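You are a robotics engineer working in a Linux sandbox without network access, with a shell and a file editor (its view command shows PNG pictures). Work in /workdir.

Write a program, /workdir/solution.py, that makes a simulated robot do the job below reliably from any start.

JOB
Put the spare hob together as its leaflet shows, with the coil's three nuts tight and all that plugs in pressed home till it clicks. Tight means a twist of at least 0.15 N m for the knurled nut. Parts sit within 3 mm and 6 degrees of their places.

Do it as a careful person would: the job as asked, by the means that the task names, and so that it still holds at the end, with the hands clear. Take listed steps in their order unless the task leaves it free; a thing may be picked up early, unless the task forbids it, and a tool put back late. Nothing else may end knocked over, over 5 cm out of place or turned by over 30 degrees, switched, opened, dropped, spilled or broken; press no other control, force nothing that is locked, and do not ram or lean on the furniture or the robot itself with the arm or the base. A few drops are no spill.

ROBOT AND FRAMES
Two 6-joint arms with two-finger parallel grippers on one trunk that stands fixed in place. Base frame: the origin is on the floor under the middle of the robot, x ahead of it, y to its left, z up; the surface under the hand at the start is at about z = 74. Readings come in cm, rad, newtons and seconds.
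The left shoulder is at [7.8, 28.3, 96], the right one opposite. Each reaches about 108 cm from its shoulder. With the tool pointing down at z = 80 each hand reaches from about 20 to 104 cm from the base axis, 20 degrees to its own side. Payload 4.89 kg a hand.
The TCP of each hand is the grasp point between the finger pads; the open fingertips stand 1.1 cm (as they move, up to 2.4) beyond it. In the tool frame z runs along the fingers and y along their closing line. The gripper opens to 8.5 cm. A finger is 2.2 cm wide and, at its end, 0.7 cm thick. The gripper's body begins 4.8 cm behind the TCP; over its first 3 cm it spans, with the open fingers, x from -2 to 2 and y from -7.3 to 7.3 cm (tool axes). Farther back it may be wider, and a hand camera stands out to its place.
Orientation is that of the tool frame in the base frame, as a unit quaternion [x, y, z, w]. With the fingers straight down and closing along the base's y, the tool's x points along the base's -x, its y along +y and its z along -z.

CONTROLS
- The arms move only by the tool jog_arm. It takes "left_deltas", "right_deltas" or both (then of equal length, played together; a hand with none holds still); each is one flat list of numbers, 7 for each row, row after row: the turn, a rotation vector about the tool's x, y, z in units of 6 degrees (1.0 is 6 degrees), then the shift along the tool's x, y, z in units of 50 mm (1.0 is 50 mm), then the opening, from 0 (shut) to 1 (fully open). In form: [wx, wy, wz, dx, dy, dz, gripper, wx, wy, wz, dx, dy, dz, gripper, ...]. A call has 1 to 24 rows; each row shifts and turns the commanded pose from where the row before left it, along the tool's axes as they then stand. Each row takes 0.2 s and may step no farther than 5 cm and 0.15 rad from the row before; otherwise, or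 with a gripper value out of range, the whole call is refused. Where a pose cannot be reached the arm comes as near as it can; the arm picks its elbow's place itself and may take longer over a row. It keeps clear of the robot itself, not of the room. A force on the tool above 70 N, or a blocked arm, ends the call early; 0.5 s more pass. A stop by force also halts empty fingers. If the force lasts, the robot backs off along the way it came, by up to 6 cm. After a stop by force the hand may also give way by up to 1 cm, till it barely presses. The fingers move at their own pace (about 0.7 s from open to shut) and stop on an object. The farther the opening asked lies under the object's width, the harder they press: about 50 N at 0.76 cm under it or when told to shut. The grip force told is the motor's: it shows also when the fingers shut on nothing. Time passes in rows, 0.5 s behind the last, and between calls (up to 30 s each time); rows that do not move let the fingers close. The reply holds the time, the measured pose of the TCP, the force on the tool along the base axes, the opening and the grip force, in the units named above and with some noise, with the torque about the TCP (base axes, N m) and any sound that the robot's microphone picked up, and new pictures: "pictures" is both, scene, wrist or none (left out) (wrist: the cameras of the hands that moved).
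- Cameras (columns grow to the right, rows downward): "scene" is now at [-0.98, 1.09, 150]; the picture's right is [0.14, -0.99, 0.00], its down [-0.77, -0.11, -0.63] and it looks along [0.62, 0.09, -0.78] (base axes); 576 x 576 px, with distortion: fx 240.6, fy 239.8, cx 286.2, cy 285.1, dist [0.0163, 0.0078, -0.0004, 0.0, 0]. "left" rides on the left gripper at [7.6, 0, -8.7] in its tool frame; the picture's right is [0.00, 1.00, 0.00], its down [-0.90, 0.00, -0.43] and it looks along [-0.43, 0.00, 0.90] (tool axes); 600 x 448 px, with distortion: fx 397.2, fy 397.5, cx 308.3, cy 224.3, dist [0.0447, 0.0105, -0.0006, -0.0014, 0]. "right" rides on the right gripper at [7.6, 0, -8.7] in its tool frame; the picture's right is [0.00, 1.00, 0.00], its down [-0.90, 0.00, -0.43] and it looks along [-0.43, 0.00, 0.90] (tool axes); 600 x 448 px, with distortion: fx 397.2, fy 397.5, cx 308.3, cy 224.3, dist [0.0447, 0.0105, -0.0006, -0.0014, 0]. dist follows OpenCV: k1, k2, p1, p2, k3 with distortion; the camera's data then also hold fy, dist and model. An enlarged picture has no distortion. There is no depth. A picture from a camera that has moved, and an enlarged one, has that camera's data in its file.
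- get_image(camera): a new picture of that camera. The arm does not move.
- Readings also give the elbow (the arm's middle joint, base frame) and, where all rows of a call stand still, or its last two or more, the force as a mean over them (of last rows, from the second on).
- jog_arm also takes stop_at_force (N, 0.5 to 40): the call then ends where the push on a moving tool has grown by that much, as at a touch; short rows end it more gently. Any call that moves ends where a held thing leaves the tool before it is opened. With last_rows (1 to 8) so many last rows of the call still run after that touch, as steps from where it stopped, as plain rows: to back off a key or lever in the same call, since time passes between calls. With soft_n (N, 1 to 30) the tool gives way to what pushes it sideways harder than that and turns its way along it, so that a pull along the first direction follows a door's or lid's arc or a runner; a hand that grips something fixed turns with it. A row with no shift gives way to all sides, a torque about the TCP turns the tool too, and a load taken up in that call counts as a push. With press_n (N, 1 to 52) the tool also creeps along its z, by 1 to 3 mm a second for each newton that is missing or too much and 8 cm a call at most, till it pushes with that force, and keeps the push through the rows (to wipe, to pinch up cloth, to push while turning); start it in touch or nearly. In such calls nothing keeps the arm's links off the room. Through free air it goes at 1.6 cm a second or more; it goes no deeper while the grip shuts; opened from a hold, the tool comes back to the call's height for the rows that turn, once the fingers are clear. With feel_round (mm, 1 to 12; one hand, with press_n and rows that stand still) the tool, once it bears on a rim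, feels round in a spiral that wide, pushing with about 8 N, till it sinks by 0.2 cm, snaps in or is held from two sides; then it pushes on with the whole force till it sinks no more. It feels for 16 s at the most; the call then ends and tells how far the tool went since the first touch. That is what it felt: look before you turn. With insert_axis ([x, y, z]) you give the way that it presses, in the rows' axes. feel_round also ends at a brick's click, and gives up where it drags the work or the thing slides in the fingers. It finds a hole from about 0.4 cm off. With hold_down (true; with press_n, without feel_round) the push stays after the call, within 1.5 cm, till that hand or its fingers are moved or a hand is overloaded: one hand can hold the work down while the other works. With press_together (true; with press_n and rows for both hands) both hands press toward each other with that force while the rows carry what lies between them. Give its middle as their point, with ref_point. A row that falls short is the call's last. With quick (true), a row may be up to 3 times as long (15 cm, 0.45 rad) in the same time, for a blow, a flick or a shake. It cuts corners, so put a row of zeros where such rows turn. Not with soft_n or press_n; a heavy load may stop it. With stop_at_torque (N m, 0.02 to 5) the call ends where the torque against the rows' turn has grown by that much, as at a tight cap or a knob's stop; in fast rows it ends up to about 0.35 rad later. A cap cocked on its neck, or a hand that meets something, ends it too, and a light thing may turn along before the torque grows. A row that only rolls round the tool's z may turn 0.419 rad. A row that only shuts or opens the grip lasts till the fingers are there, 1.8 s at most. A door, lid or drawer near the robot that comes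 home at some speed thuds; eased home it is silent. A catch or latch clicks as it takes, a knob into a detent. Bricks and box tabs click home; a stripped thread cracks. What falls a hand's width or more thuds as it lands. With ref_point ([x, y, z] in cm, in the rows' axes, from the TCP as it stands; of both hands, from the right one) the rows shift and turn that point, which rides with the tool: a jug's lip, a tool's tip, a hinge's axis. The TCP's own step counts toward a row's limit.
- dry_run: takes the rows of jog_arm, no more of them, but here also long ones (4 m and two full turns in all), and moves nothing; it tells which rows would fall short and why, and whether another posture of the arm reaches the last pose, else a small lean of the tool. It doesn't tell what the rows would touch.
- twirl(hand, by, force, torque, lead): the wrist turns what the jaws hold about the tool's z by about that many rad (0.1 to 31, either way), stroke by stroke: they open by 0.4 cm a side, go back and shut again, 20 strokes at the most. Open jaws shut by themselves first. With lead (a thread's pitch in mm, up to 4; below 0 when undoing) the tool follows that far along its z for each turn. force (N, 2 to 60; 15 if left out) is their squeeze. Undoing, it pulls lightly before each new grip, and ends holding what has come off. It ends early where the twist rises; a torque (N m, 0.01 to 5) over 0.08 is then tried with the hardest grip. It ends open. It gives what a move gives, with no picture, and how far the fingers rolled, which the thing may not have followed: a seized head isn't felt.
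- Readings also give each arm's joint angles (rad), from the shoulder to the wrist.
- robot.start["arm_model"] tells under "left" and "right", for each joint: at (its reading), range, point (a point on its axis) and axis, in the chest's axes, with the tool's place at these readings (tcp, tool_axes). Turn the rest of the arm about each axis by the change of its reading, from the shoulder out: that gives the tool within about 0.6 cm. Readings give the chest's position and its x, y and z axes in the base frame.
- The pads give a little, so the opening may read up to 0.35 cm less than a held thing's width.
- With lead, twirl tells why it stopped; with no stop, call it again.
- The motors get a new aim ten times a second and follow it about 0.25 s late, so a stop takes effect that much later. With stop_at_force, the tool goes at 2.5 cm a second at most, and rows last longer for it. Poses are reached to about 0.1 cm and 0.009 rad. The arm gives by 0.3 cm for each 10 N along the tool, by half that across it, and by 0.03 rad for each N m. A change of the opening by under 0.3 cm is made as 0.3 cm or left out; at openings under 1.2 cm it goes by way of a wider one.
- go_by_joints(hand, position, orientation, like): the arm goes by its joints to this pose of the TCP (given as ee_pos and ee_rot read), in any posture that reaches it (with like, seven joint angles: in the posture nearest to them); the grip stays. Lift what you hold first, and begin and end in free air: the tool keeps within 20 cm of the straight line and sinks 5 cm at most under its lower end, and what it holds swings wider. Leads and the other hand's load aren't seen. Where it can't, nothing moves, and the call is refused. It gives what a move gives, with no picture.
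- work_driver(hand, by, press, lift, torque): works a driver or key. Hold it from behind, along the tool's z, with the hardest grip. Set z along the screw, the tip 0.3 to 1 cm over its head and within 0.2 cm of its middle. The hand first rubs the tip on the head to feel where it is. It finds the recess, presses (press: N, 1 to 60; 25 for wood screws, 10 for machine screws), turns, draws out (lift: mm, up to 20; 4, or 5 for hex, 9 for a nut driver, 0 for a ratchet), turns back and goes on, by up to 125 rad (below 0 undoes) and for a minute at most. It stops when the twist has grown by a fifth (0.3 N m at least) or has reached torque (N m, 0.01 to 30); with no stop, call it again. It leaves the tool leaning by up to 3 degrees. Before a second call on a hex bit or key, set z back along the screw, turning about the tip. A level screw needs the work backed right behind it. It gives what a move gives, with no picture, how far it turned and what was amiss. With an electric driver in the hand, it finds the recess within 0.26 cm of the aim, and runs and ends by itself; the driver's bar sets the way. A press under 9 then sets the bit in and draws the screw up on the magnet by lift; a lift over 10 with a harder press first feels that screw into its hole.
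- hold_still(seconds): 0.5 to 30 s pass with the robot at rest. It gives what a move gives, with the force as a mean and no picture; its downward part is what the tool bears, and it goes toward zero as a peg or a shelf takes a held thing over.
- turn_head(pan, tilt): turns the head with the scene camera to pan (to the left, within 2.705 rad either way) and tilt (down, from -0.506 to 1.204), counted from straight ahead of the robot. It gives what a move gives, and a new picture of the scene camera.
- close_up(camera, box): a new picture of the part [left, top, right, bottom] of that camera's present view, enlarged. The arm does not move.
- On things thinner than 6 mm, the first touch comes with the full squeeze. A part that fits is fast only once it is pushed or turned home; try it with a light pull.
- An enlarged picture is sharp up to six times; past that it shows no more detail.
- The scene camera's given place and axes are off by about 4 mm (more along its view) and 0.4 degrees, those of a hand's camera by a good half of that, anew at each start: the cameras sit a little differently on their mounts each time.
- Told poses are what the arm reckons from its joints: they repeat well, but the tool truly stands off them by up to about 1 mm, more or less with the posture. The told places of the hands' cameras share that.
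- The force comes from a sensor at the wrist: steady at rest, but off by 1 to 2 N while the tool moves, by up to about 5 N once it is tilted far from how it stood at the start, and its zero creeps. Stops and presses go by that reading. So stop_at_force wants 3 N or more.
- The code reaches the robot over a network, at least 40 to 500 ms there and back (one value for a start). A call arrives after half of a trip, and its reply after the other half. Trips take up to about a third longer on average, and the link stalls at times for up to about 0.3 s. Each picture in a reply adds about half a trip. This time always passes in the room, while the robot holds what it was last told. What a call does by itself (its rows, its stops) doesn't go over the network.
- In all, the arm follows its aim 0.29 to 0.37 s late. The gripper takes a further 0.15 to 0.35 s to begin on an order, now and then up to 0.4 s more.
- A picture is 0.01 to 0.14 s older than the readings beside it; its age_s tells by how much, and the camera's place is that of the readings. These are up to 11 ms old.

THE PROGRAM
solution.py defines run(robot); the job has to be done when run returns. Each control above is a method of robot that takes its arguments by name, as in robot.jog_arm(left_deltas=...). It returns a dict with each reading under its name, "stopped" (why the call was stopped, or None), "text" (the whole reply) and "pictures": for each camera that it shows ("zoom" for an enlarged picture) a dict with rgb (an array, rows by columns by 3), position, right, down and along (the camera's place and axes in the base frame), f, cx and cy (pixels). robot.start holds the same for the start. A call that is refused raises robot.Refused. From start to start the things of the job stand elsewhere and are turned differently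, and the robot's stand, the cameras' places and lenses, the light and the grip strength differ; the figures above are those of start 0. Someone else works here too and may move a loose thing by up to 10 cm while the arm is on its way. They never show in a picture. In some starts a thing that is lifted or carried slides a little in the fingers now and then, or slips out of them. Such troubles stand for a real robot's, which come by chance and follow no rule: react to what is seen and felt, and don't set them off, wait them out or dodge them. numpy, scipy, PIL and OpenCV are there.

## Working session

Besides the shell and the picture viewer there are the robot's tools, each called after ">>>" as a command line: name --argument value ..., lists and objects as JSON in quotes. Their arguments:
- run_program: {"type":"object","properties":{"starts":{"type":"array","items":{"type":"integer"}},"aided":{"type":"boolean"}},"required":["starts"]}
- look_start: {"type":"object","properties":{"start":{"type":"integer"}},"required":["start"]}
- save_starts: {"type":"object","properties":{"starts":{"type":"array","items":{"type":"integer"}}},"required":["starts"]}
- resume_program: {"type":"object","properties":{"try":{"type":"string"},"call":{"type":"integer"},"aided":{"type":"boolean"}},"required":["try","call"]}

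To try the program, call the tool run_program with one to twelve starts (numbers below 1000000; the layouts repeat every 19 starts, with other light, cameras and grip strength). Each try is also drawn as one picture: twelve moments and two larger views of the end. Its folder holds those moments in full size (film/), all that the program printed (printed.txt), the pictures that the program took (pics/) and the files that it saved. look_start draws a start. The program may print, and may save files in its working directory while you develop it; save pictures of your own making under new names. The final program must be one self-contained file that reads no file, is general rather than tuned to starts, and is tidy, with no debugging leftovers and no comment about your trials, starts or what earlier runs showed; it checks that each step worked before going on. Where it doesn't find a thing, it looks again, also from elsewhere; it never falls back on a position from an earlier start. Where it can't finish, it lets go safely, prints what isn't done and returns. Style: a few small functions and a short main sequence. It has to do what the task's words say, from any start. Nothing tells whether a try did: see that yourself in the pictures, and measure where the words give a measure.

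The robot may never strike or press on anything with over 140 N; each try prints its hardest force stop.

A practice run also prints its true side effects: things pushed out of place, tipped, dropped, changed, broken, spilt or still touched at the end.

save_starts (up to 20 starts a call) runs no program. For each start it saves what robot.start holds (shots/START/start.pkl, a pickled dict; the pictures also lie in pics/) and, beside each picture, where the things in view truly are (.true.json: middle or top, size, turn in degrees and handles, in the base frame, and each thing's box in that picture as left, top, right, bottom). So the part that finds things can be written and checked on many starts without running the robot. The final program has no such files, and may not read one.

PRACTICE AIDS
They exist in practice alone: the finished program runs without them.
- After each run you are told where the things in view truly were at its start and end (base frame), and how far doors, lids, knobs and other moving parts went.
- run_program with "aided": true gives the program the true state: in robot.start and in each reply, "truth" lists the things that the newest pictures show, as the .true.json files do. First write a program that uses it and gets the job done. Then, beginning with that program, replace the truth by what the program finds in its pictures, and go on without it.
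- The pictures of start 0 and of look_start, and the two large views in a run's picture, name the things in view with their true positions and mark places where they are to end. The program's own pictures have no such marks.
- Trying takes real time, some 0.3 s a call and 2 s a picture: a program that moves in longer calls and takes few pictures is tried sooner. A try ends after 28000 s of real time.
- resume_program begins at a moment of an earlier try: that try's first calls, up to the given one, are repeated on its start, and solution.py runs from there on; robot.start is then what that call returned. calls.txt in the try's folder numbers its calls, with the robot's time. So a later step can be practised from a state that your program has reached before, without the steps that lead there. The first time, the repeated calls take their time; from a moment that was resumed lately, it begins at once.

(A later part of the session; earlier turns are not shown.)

>>> run_program --starts '[7,8,9,10,11,12,13,14,15,16,17,18]'

```text
start 7: the program ran to its end; ended at 118 s after 150 calls; force stops 0; side effects: none; picture: runs/009_start7/film.png
truly, at the start (base frame, cm): fan middle [65.4, -5.9, 74.7], turned -148.0 degrees; heat sink middle [53.4, -15.6, 75.2], turned 71.0 degrees; copper choke middle [60.7, -25.1, 74.7], turned -59.0 degrees; copper coil middle [89.9, -7.2, 74.9], turned -89.0 degrees; white spacer middle [77.8, -22.2, 75.4], turned 151.0 degrees; white spacer middle [55.3, -4.3, 75.4], turned 50.0 degrees; white spacer middle [94.9, -23.2, 75.4], turned 33.0 degrees; glass-topped cover middle [83.0, 39.5, 77.7], turned -90.0 degrees; black capacitor middle [68.5, -26.9, 74.8], turned -39.0 degrees; black capacitor middle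 [88.9, -31.1, 74.8], turned -3.0 degrees; blue relay middle [57.9, 19.9, 74.9], turned 157.0 degrees; yellow filter middle [87.7, -24.1, 74.6], turned 143.0 degrees; fuse middle [65.8, 47.8, 75.2], turned -90.0 degrees; control board middle [76.0, 54.7, 75.2], turned 164.0 degrees; knurled nut middle [68.1, 27.0, 74.7], turned 102.0 degrees; knurled nut middle [78.5, -16.7, 74.7], turned 50.0 degrees
truly, at the end (base frame, cm): fan middle [65.4, -5.9, 74.7], turned -148.0 degrees; heat sink middle [53.4, -15.6, 75.2], turned 71.0 degrees; copper choke middle [60.7, -25.1, 74.7], turned -59.0 degrees; copper coil middle [89.9, -7.2, 74.9], turned -89.0 degrees; white spacer middle [55.3, -4.3, 75.4], turned 50.0 degrees; glass-topped cover middle [83.0, 39.5, 77.7], turned -90.0 degrees; black capacitor middle [68.5, -26.9, 74.8], turned -39.0 degrees; black capacitor middle [88.9, -31.1, 74.8], turned -3.0 degrees; blue relay middle [57.9, 19.9, 74.9], turned 157.0 degrees; yellow filter middle [87.7, -24.1, 74.6], turned 143.0 degrees; fuse middle [65.8, 47.8, 75.2], turned -90.0 degrees; control board middle [76.0, 54.7, 75.2], turned 164.0 degrees; knurled nut middle [68.1, 27.0, 74.7], turned 102.0 degrees; knurled nut middle [78.5, -16.7, 74.7], turned 50.0 degrees; knurled nut middle [80.2, -27.6, 74.7], turned 74.0 degrees; hob knob middle [51.1, 8.8, 74.9], turned -52.0 degrees
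58.9 29.6

start 8: the program ran to its end; ended at 95 s after 150 calls; force stops 0; side effects: none; picture: runs/009_start8/film.png
truly, at the start (base frame, cm): fan middle [89.5, -19.8, 74.7], turned 165.0 degrees; heat sink middle [50.7, 10.0, 75.2], turned -155.0 degrees; copper choke middle [58.6, 15.7, 74.7], turned -173.0 degrees; copper coil middle [80.1, -2.2, 74.9], turned -73.0 degrees; white spacer middle [62.6, -15.0, 75.4], turned -116.0 degrees; white spacer middle [98.0, -15.6, 75.4], turned 38.0 degrees; white spacer middle [58.5, 2.1, 75.4], turned 169.0 degrees; glass-topped cover middle [90.5, 51.8, 77.7], turned 2.0 degrees; black capacitor middle [55.7, -3.3, 74.8], turned 81.0 degrees; black capacitor middle [57.6, -12.0, 74.8], turned -3.0 degrees; blue relay middle [60.1, 29.6, 74.9], turned -9.0 degrees; yellow filter middle [68.3, -25.0, 74.6], turned 142.0 degrees; fuse middle [70.8, 57.8, 75.2], turned -90.0 degrees; control board middle [68.4, 41.5, 75.2], turned -5.0 degrees; knurled nut middle [99.6, 6.1, 74.7], turned -140.0 degrees; knurled nut middle [96.9, 12.4, 74.7], turned -98.0 degrees
truly, at the end (base frame, cm): fan middle [89.5, -19.8, 74.7], turned 165.0 degrees; heat sink middle [50.7, 10.0, 75.2], turned -155.0 degrees; copper choke middle [58.6, 15.7, 74.7], turned -173.0 degrees; copper coil middle [80.1, -2.2, 74.9], turned -73.0 degrees; white spacer middle [62.6, -15.0, 75.4], turned -116.0 degrees; white spacer middle [58.5, 2.1, 75.4], turned 169.0 degrees; glass-topped cover middle [90.5, 51.8, 77.7], turned 2.0 degrees; black capacitor middle [57.6, -12.0, 74.8], turned -3.0 degrees; blue relay middle [60.1, 29.6, 74.9], turned -9.0 degrees; fuse middle [70.8, 57.8, 75.2], turned -90.0 degrees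; control board middle [68.4, 41.5, 75.2], turned -5.0 degrees; knurled nut middle [96.9, 12.4, 74.7], turned -98.0 degrees; knurled nut middle [81.5, -24.4, 74.7], turned 5.0 degrees; red heat sensor middle [57.0, 11.3, 74.5], turned -64.0 degrees; hob knob middle [50.5, 1.5, 74.9], turned 3.0 degrees; red fibre washer middle [70.0, -35.7, 74.4], turned -90.0 degrees
68.7 30.6

start 9: the program ran to its end; ended at 143 s after 150 calls; force stops 0; side effects: none; picture: runs/009_start9/film.png
truly, at the start (base frame, cm): fan middle [97.5, -27.7, 74.7], turned 119.0 degrees; heat sink middle [55.5, -29.7, 75.2], turned -176.0 degrees; copper choke middle [67.9, 31.4, 74.7], turned 65.0 degrees; copper coil middle [93.8, -9.4, 74.9], turned -89.0 degrees; white spacer middle [75.5, -24.5, 75.4], turned -37.0 degrees; white spacer middle [67.1, -17.1, 75.4], turned -114.0 degrees; white spacer middle [64.4, -23.5, 75.4], turned 136.0 degrees; glass-topped cover middle [88.1, 42.8, 77.7], turned -73.0 degrees; black capacitor middle [83.8, -22.9, 74.8], turned 133.0 degrees; black capacitor middle [80.7, -29.3, 74.8], turned -62.0 degrees; blue relay middle [100.0, 4.4, 74.9], turned 156.0 degrees; yellow filter middle [55.4, -5.0, 74.6], turned 158.0 degrees; fuse middle [70.8, 47.8, 75.2], turned -90.0 degrees; control board middle [57.0, 35.2, 75.2], turned -107.0 degrees; knurled nut middle [74.7, -18.9, 74.7], turned -39.0 degrees; knurled nut middle [71.1, -25.9, 74.7], turned -79.0 degrees
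truly, at the end (base frame, cm): heat sink middle [55.5, -29.7, 75.2], turned -176.0 degrees; copper choke middle [67.9, 31.4, 74.7], turned 65.0 degrees; copper coil middle [93.8, -9.4, 74.9], turned -89.0 degrees; white spacer middle [67.1, -17.1, 75.4], turned -114.0 degrees; glass-topped cover middle [88.1, 42.8, 77.7], turned -73.0 degrees; black capacitor middle [83.8, -22.9, 74.8], turned 133.0 degrees; black capacitor middle [80.7, -29.3, 74.8], turned -62.0 degrees; fuse middle [70.8, 47.8, 75.2], turned -90.0 degrees; control board middle [57.0, 35.2, 75.2], turned -107.0 degrees; knurled nut middle [58.6, 14.3, 74.7], turned -16.0 degrees; hob knob middle [77.9, -10.0, 74.9], turned 22.0 degrees; red fibre washer middle [70.0, -45.7, 74.4], turned -90.0 degrees; red fibre washer middle [70.0, -40.2, 74.4], turned -90.0 degrees; mill drawer middle [73.2, -53.2, 75.9], turned -90.0 degrees; small thumb nut middle [76.0, -45.7, 74.7], turned -90.0 degrees; small thumb nut middle [76.0, -40.2, 74.7], turned -90.0 degrees
58.9 29.6

start 10: the program ran to its end; ended at 93 s after 150 calls; force stops 0; side effects: none; picture: runs/009_start10/film.png
truly, at the start (base frame, cm): fan middle [82.3, -27.1, 74.7], turned 114.0 degrees; heat sink middle [55.4, -22.0, 75.2], turned -16.0 degrees; copper choke middle [95.0, 6.9, 74.7], turned -29.0 degrees; copper coil middle [88.5, -9.2, 74.9], turned -90.0 degrees; white spacer middle [101.5, -30.2, 75.4], turned -104.0 degrees; white spacer middle [55.9, -30.9, 75.4], turned -155.0 degrees; white spacer middle [78.5, -4.6, 75.4], turned 129.0 degrees; glass-topped cover middle [81.3, 38.7, 77.7], turned -100.0 degrees; black capacitor middle [65.5, -3.7, 74.8], turned 7.0 degrees; black capacitor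 middle [73.1, -23.3, 74.8], turned -95.0 degrees; blue relay middle [59.7, 15.8, 74.9], turned 17.0 degrees; yellow filter middle [67.3, -11.5, 74.6], turned 24.0 degrees; fuse middle [65.8, 47.8, 75.2], turned -90.0 degrees; control board middle [57.1, 25.6, 75.2], turned 114.0 degrees; knurled nut middle [77.1, -9.8, 74.7], turned 169.0 degrees; knurled nut middle [99.5, -18.7, 74.7], turned 145.0 degrees
truly, at the end (base frame, cm): fan middle [82.3, -27.1, 74.7], turned 114.0 degrees; heat sink middle [55.4, -22.0, 75.2], turned -16.0 degrees; copper choke middle [95.0, 6.9, 74.7], turned -29.0 degrees; white spacer middle [55.9, -30.9, 75.4], turned -155.0 degrees; glass-topped cover middle [81.3, 38.7, 77.7], turned -100.0 degrees; blue relay middle [59.7, 15.8, 74.9], turned 17.0 degrees; yellow filter middle [67.3, -11.5, 74.6], turned 24.0 degrees; fuse middle [65.8, 47.8, 75.2], turned -90.0 degrees; control board middle [57.1, 25.6, 75.2], turned 114.0 degrees; red fibre washer middle [65.0, -45.7, 74.4], turned -90.0 degrees; red fibre washer middle [65.0, -40.2, 74.4], turned -90.0 degrees; mill drawer middle [68.2, -53.2, 75.9], turned -90.0 degrees; small thumb nut middle [71.0, -45.7, 74.7], turned -90.0 degrees; small thumb nut middle [71.0, -40.2, 74.7], turned -90.0 degrees
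58.5 29.6

start 11: the program ran to its end; ended at 73 s after 150 calls; force stops 0; side effects: none; picture: runs/009_start11/film.png
truly, at the start (base frame, cm): fan middle [40.7, -25.6, 74.7], turned -112.0 degrees; heat sink middle [67.0, -4.7, 75.2], turned 47.0 degrees; copper choke middle [57.9, -26.1, 74.7], turned -100.0 degrees; copper coil middle [83.9, -11.0, 74.9], turned -90.0 degrees; white spacer middle [71.6, -32.7, 75.4], turned -177.0 degrees; white spacer middle [60.4, -4.3, 75.4], turned 131.0 degrees; white spacer middle [73.9, -5.3, 75.4], turned -177.0 degrees; glass-topped cover middle [79.9, 41.8, 77.7], turned 169.0 degrees; black capacitor middle [52.8, 22.7, 74.8], turned -14.0 degrees; black capacitor middle [59.2, -18.3, 74.8], turned 117.0 degrees; blue relay middle [67.0, -18.1, 74.9], turned -142.0 degrees; yellow filter middle [47.3, 13.1, 74.6], turned 5.0 degrees; fuse middle [60.8, 47.8, 75.2], turned -90.0 degrees; control board middle [54.5, 34.6, 75.2], turned 150.0 degrees; knurled nut middle [56.8, 9.4, 74.7], turned 80.0 degrees; knurled nut middle [88.8, 3.9, 74.7], turned -23.0 degrees
truly, at the end (base frame, cm): fan middle [40.7, -25.6, 74.7], turned -112.0 degrees; heat sink middle [67.0, -4.7, 75.2], turned 47.0 degrees; copper choke middle [57.9, -26.1, 74.7], turned -100.0 degrees; copper coil middle [83.9, -11.0, 74.9], turned -90.0 degrees; white spacer middle [71.6, -32.7, 75.4], turned -177.0 degrees; white spacer middle [60.4, -4.3, 75.4], turned 131.0 degrees; white spacer middle [73.9, -5.3, 75.4], turned -177.0 degrees; glass-topped cover middle [79.9, 41.8, 77.7], turned 169.0 degrees; black capacitor middle [52.8, 22.7, 74.8], turned -14.0 degrees; black capacitor middle [59.2, -18.3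, 74.8], turned 117.0 degrees; blue relay middle [67.0, -18.1, 74.9], turned -142.0 degrees; yellow filter middle [47.3, 13.1, 74.6], turned 5.0 degrees; fuse middle [60.8, 47.8, 75.2], turned -90.0 degrees; control board middle [54.5, 34.6, 75.2], turned 150.0 degrees; knurled nut middle [56.8, 9.4, 74.7], turned 80.0 degrees; knurled nut middle [49.7, 17.9, 74.7], turned 16.0 degrees
58.9 27.8

start 12: the program ran to its end; ended at 66 s after 150 calls; force stops 0; side effects: none; picture: runs/009_start12/film.png
truly, at the start (base frame, cm): fan middle [66.9, -22.8, 74.7], turned -178.0 degrees; heat sink middle [38.5, -3.8, 75.2], turned 118.0 degrees; copper choke middle [49.6, 14.7, 74.7], turned -80.0 degrees; copper coil middle [78.7, -7.5, 74.9], turned -85.0 degrees; white spacer middle [58.5, -31.2, 75.4], turned 51.0 degrees; white spacer middle [46.8, 6.9, 75.4], turned 52.0 degrees; white spacer middle [60.1, -21.2, 75.4], turned -4.0 degrees; glass-topped cover middle [71.9, 40.7, 77.7], turned -86.0 degrees; black capacitor middle [81.8, -26.3, 74.8], turned 70.0 degrees; black capacitor middle [66.1, -31.4, 74.8], turned -13.0 degrees; blue relay middle [54.9, -7.1, 74.9], turned -142.0 degrees; yellow filter middle [60.2, -6.1, 74.6], turned -39.0 degrees; fuse middle [55.8, 47.8, 75.2], turned -90.0 degrees; control board middle [49.3, 29.5, 75.2], turned 98.0 degrees; knurled nut middle [76.4, -21.1, 74.7], turned -171.0 degrees; knurled nut middle [49.2, -22.1, 74.7], turned 94.0 degrees
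truly, at the end (base frame, cm): copper choke middle [49.6, 14.7, 74.7], turned -80.0 degrees; copper coil middle [78.7, -7.5, 74.9], turned -85.0 degrees; white spacer middle [58.5, -31.2, 75.4], turned 51.0 degrees; white spacer middle [46.8, 6.9, 75.4], turned 52.0 degrees; white spacer middle [60.1, -21.2, 75.4], turned -4.0 degrees; glass-topped cover middle [71.9, 40.7, 77.7], turned -86.0 degrees; black capacitor middle [81.8, -26.3, 74.8], turned 70.0 degrees; black capacitor middle [66.1, -31.4, 74.8], turned -13.0 degrees; blue relay middle [54.9, -7.1, 74.9], turned -142.0 degrees; yellow filter middle [60.2, -6.1, 74.6], turned -39.0 degrees; fuse middle [55.8, 47.8, 75.2], turned -90.0 degrees; control board middle [49.3, 29.5, 75.2], turned 98.0 degrees; knurled nut middle [76.4, -21.1, 74.7], turned -171.0 degrees; knurled nut middle [49.2, -22.1, 74.7], turned 94.0 degrees; knurled nut middle [59.0, -26.5, 74.7], turned 60.0 degrees; red heat sensor middle [45.8, 0.7, 74.5], turned 116.0 degrees
59.1 24.8

start 13: the program ran to its end; ended at 91 s after 150 calls; force stops 0; side effects: none; picture: runs/009_start13/film.png
truly, at the start (base frame, cm): fan middle [88.2, -25.7, 74.7], turned -103.0 degrees; heat sink middle [56.0, -23.6, 75.2], turned -33.0 degrees; copper choke middle [52.1, -9.6, 74.7], turned 160.0 degrees; copper coil middle [87.0, -10.4, 74.9], turned -100.0 degrees; white spacer middle [60.6, 12.0, 75.4], turned 37.0 degrees; white spacer middle [54.2, 0.0, 75.4], turned -68.0 degrees; white spacer middle [60.7, -2.8, 75.4], turned -166.0 degrees; glass-topped cover middle [81.4, 42.6, 77.7], turned -20.0 degrees; black capacitor middle [60.5, 19.1, 74.8], turned -53.0 degrees; black capacitor middle [74.1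, -23.5, 74.8], turned 81.0 degrees; blue relay middle [67.4, -31.6, 74.9], turned -10.0 degrees; yellow filter middle [75.2, -5.3, 74.6], turned -84.0 degrees; fuse middle [65.8, 47.8, 75.2], turned -90.0 degrees; control board middle [48.9, 30.4, 75.2], turned -163.0 degrees; knurled nut middle [68.1, -4.0, 74.7], turned -171.0 degrees; knurled nut middle [93.9, 10.6, 74.7], turned -177.0 degrees
truly, at the end (base frame, cm): fan middle [88.2, -25.7, 74.7], turned -103.0 degrees; heat sink middle [56.0, -23.6, 75.2], turned -33.0 degrees; white spacer middle [60.6, 12.0, 75.4], turned 37.0 degrees; glass-topped cover middle [81.4, 42.6, 77.7], turned -20.0 degrees; black capacitor middle [60.5, 19.1, 74.8], turned -53.0 degrees; blue relay middle [67.4, -31.6, 74.9], turned -10.0 degrees; yellow filter middle [75.2, -5.3, 74.6], turned -84.0 degrees; fuse middle [65.8, 47.8, 75.2], turned -90.0 degrees; control board middle [48.9, 30.4, 75.2], turned -163.0 degrees; red fibre washer middle [65.0, -45.7, 74.4], turned -90.0 degrees; red fibre washer middle [65.0, -40.2, 74.4], turned -90.0 degrees; mill drawer middle [68.2, -53.2, 75.9], turned -90.0 degrees; small thumb nut middle [71.0, -45.7, 74.7], turned -90.0 degrees; small thumb nut middle [71.0, -40.2, 74.7], turned -90.0 degrees
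58.9 29.6

start 14: the program ran to its end; ended at 94 s after 150 calls; force stops 0; side effects: none; picture: runs/009_start14/film.png
truly, at the start (base frame, cm): fan middle [67.8, 1.2, 74.7], turned -36.0 degrees; heat sink middle [46.6, -6.5, 75.2], turned -153.0 degrees; copper choke middle [79.9, -26.4, 74.7], turned 120.0 degrees; copper coil middle [84.3, -4.6, 74.9], turned -94.0 degrees; white spacer middle [45.6, 4.0, 75.4], turned -102.0 degrees; white spacer middle [53.1, 8.0, 75.4], turned -73.0 degrees; white spacer middle [57.7, -18.8, 75.4], turned -119.0 degrees; glass-topped cover middle [76.9, 43.6, 77.7], turned 78.0 degrees; black capacitor middle [53.0, -15.0, 74.8], turned -112.0 degrees; black capacitor middle [76.1, -16.5, 74.8], turned 164.0 degrees; blue relay middle [89.3, 9.9, 74.9], turned 12.0 degrees; yellow filter middle [59.1, 2.6, 74.6], turned -1.0 degrees; fuse middle [60.8, 52.8, 75.2], turned -90.0 degrees; control board middle [44.5, 26.3, 75.2], turned 119.0 degrees; knurled nut middle [97.6, -13.3, 74.7], turned 13.0 degrees; knurled nut middle [48.3, -20.8, 74.7], turned 23.0 degrees
truly, at the end (base frame, cm): copper choke middle [79.9, -26.4, 74.7], turned 120.0 degrees; copper coil middle [84.3, -4.6, 74.9], turned -94.0 degrees; white spacer middle [57.7, -18.8, 75.4], turned -119.0 degrees; glass-topped cover middle [76.9, 43.6, 77.7], turned 78.0 degrees; black capacitor middle [53.0, -15.0, 74.8], turned -112.0 degrees; blue relay middle [89.3, 9.9, 74.9], turned 12.0 degrees; fuse middle [60.8, 52.8, 75.2], turned -90.0 degrees; knurled nut middle [48.3, -20.8, 74.7], turned 23.0 degrees; red heat sensor middle [72.3, -12.4, 74.5], turned 7.0 degrees; red fibre washer middle [60.0, -40.7,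 74.4], turned -90.0 degrees; mill drawer middle [63.2, -48.2, 75.9], turned -90.0 degrees; red fibre washer middle [60.0, -35.2, 74.4], turned -90.0 degrees; small thumb nut middle [66.0, -40.7, 74.7], turned -90.0 degrees; small thumb nut middle [66.0, -35.2, 74.7], turned -90.0 degrees; hopper middle [75.0, -42.2, 76.2], turned -90.0 degrees
63.5 27.8

start 15: the program ran to its end; ended at 79 s after 150 calls; force stops 0; side effects: none; picture: runs/009_start15/film.png
truly, at the start (base frame, cm): fan middle [79.0, -8.1, 74.7], turned 80.0 degrees; heat sink middle [79.3, 2.6, 75.2], turned -83.0 degrees; copper choke middle [70.7, -11.7, 74.7], turned -108.0 degrees; copper coil middle [94.5, -3.2, 74.9], turned -87.0 degrees; white spacer middle [64.9, 15.4, 75.4], turned 60.0 degrees; white spacer middle [61.8, -10.8, 75.4], turned 138.0 degrees; white spacer middle [96.4, -32.7, 75.4], turned -122.0 degrees; glass-topped cover middle [86.0, 48.7, 77.7], turned -91.0 degrees; black capacitor middle [55.2, 5.0, 74.8], turned 122.0 degrees; black capacitor middle [77.8, -23.1, 74.8], turned 13.0 degrees; blue relay middle [74.0, 33.3, 74.9], turned 72.0 degrees; yellow filter middle [64.4, -16.0, 74.6], turned -73.0 degrees; fuse middle [70.8, 52.8, 75.2], turned -90.0 degrees; control board middle [55.5, 50.6, 75.2], turned 136.0 degrees; knurled nut middle [67.2, -21.5, 74.7], turned -110.0 degrees; knurled nut middle [83.2, -14.8, 74.7], turned -118.0 degrees
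truly, at the end (base frame, cm): fan middle [79.0, -8.1, 74.7], turned 80.0 degrees; heat sink middle [79.3, 2.6, 75.2], turned -83.0 degrees; copper choke middle [70.7, -11.7, 74.7], turned -108.0 degrees; copper coil middle [94.5, -3.2, 74.9], turned -87.0 degrees; white spacer middle [64.9, 15.4, 75.4], turned 60.0 degrees; white spacer middle [61.8, -10.8, 75.4], turned 138.0 degrees; glass-topped cover middle [86.0, 48.7, 77.7], turned -91.0 degrees; black capacitor middle [77.8, -23.1, 74.8], turned 13.0 degrees; blue relay middle [74.0, 33.3, 74.9], turned 72.0 degrees; yellow filter middle [64.4, -16.0, 74.6], turned -73.0 degrees; fuse middle [70.8, 52.8, 75.2], turned -90.0 degrees; control board middle [55.5, 50.6, 75.2], turned 136.0 degrees; red fibre washer middle [70.0, -40.7, 74.4], turned -90.0 degrees; red fibre washer middle [70.0, -35.2, 74.4], turned -90.0 degrees; mill drawer middle [73.2, -48.2, 75.9], turned -90.0 degrees; small thumb nut middle [76.0, -40.7, 74.7], turned -90.0 degrees
63.5 30.2

start 16: the program ran to its end; ended at 83 s after 150 calls; force stops 0; side effects: none; picture: runs/009_start16/film.png
truly, at the start (base frame, cm): fan middle [92.9, -18.1, 74.7], turned 28.0 degrees; heat sink middle [60.8, -12.6, 75.2], turned 175.0 degrees; copper choke middle [66.0, -6.7, 74.7], turned 151.0 degrees; copper coil middle [77.2, -9.1, 74.9], turned -92.0 degrees; white spacer middle [89.3, -27.0, 75.4], turned 178.0 degrees; white spacer middle [64.8, -21.4, 75.4], turned -93.0 degrees; white spacer middle [68.1, -35.5, 75.4], turned -149.0 degrees; glass-topped cover middle [70.2, 37.7, 77.7], turned 178.0 degrees; black capacitor middle [51.4, 21.5, 74.8], turned 59.0 degrees; black capacitor middle [52.6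, -14.9, 74.8], turned -24.0 degrees; blue relay middle [83.4, 17.8, 74.9], turned 157.0 degrees; yellow filter middle [75.4, -21.2, 74.6], turned 3.0 degrees; control board middle [45.9, 5.0, 75.2], turned -14.0 degrees; knurled nut middle [60.6, -23.5, 74.7], turned 40.0 degrees; knurled nut middle [70.2, -30.8, 74.7], turned -166.0 degrees; knurled nut middle [55.6, -20.6, 74.7], turned 167.0 degrees
truly, at the end (base frame, cm): heat sink middle [60.8, -12.6, 75.2], turned 175.0 degrees; copper coil middle [77.2, -9.1, 74.9], turned -92.0 degrees; white spacer middle [68.1, -35.5, 75.4], turned -149.0 degrees; glass-topped cover middle [70.2, 37.7, 77.7], turned 178.0 degrees; black capacitor middle [52.6, -14.9, 74.8], turned -24.0 degrees; blue relay middle [83.4, 17.8, 74.9], turned 157.0 degrees; knurled nut middle [60.6, -23.5, 74.7], turned 40.0 degrees; knurled nut middle [70.2, -30.8, 74.7], turned -166.0 degrees; knurled nut middle [55.6, -20.6, 74.7], turned 167.0 degrees; hob knob middle [40.0, -24.8, 74.9], turned -147.0 degrees; red fibre washer middle [55.0, -45.7, 74.4], turned -90.0 degrees; red fibre washer middle [55.0, -40.2, 74.4], turned -90.0 degrees; mill drawer middle [58.2, -53.2, 75.9], turned -90.0 degrees; small thumb nut middle [61.0, -45.7, 74.7], turned -90.0 degrees; small thumb nut middle [61.0, -40.2, 74.7], turned -90.0 degrees; hopper middle [70.0, -47.2, 76.2], turned -90.0 degrees
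58.7 24.8

start 17: the program ran to its end; ended at 99 s after 150 calls; force stops 0; side effects: none; picture: runs/009_start17/film.png
truly, at the start (base frame, cm): fan middle [98.1, -7.1, 74.7], turned 84.0 degrees; heat sink middle [52.7, -7.7, 75.2], turned 100.0 degrees; copper choke middle [47.1, 20.1, 74.7], turned 19.0 degrees; copper coil middle [83.6, 6.1, 74.9], turned -91.0 degrees; white spacer middle [62.6, 8.6, 75.4], turned 1.0 degrees; white spacer middle [72.3, 14.4, 75.4], turned -141.0 degrees; white spacer middle [59.0, 7.4, 75.4], turned -57.0 degrees; glass-topped cover middle [78.5, 57.7, 77.7], turned -172.0 degrees; black capacitor middle [65.7, 1.0, 74.8], turned -178.0 degrees; black capacitor middle [77.6, -6.8, 74.8], turned 94.0 degrees; blue relay middle [63.5, -4.0, 74.9], turned -52.0 degrees; yellow filter middle [61.3, -12.7, 74.6], turned -155.0 degrees; fuse middle [60.8, 62.8, 75.2], turned -90.0 degrees; control board middle [47.4, 49.7, 75.2], turned 68.0 degrees; knurled nut middle [73.1, -11.8, 74.7], turned 7.0 degrees; knurled nut middle [58.1, 1.3, 74.7], turned -12.0 degrees
truly, at the end (base frame, cm): copper choke middle [47.1, 20.1, 74.7], turned 19.0 degrees; copper coil middle [83.6, 6.1, 74.9], turned -91.0 degrees; white spacer middle [72.3, 14.4, 75.4], turned -141.0 degrees; glass-topped cover middle [78.5, 57.7, 77.7], turned -172.0 degrees; black capacitor middle [77.6, -6.8, 74.8], turned 94.0 degrees; yellow filter middle [61.3, -12.7, 74.6], turned -155.0 degrees; fuse middle [60.8, 62.8, 75.2], turned -90.0 degrees; control board middle [47.4, 49.7, 75.2], turned 68.0 degrees; knurled nut middle [73.1, -11.8, 74.7], turned 7.0 degrees; knurled nut middle [53.5, 21.0, 74.7], turned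 -105.0 degrees; mill drawer middle [63.2, -38.2, 75.9], turned -90.0 degrees; red fibre washer middle [60.0, -30.7, 74.4], turned -90.0 degrees; red fibre washer middle [60.0, -25.2, 74.4], turned -90.0 degrees; small thumb nut middle [66.0, -30.7, 74.7], turned -90.0 degrees; lower burr middle [60.5, -72.2, 74.7], turned -90.0 degrees; hopper middle [75.0, -32.2, 76.2], turned -90.0 degrees
73.5 27.8

start 18: the program ran to its end; ended at 100 s after 150 calls; force stops 0; side effects: none; picture: runs/009_start18/film.png
truly, at the start (base frame, cm): fan middle [81.5, -16.1, 74.7], turned -9.0 degrees; heat sink middle [71.4, -4.3, 75.2], turned 50.0 degrees; copper choke middle [74.4, -25.3, 74.7], turned 132.0 degrees; copper coil middle [94.9, -13.3, 74.9], turned -102.0 degrees; white spacer middle [61.6, -10.2, 75.4], turned 146.0 degrees; white spacer middle [63.4, -25.3, 75.4], turned -125.0 degrees; white spacer middle [93.5, -28.0, 75.4], turned -9.0 degrees; glass-topped cover middle [94.3, 39.3, 77.7], turned -5.0 degrees; black capacitor middle [81.9, -28.3, 74.8], turned 165.0 degrees; black capacitor middle [59.7, -4.4, 74.8], turned -76.0 degrees; blue relay middle [66.4, 19.5, 74.9], turned 163.0 degrees; yellow filter middle [75.7, -19.9, 74.6], turned -89.0 degrees; fuse middle [75.8, 47.8, 75.2], turned -90.0 degrees; control board middle [67.5, 40.9, 75.2], turned 86.0 degrees; knurled nut middle [65.5, 6.2, 74.7], turned -110.0 degrees; knurled nut middle [64.4, 13.0, 74.7], turned -32.0 degrees
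truly, at the end (base frame, cm): heat sink middle [71.4, -4.3, 75.2], turned 50.0 degrees; copper choke middle [74.4, -25.3, 74.7], turned 132.0 degrees; copper coil middle [94.9, -13.3, 74.9], turned -102.0 degrees; white spacer middle [61.6, -10.2, 75.4], turned 146.0 degrees; glass-topped cover middle [94.3, 39.3, 77.7], turned -5.0 degrees; black capacitor middle [81.9, -28.3, 74.8], turned 165.0 degrees; blue relay middle [66.4, 19.5, 74.9], turned 163.0 degrees; fuse middle [75.8, 47.8, 75.2], turned -90.0 degrees; control board middle [67.5, 40.9, 75.2], turned 86.0 degrees; knurled nut middle [65.5, 6.2, 74.7], turned -110.0 degrees; knurled nut middle [64.4, 13.0, 74.7], turned -32.0 degrees; knurled nut middle [58.4, -19.3, 74.7], turned 107.0 degrees; red heat sensor middle [71.2, -10.5, 74.5], turned 161.0 degrees; red fibre washer middle [75.0, -45.7, 74.4], turned -90.0 degrees; red fibre washer middle [75.0, -40.2, 74.4], turned -90.0 degrees
58.5 44.6
```

```bash
cd /workdir && ls && ls src dev runs | head -80
```

```text
dev
pics
runs
shots
solution.py
src
start0
tmp
dev:
base0.py
build.py
cam0.py
kin0.py
meas.py
mont.py
off.py
sweep.py

runs:
002_start0
003_start0
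004_start0
005_start0
006_start0
007_start0
007_start1
008_start0
008_start1
008_start10
008_start11
008_start2
008_start3
008_start4
008_start5
008_start6
008_start7
008_start8
008_start9
009_start10
009_start11
009_start12
009_start13
009_start14
009_start15
009_start16
009_start17
009_start18
009_start7
009_start8
009_start9

src:
10_geometry.py
20_vision.py
30_hand.py
35_kinds.py
40_room.py
```

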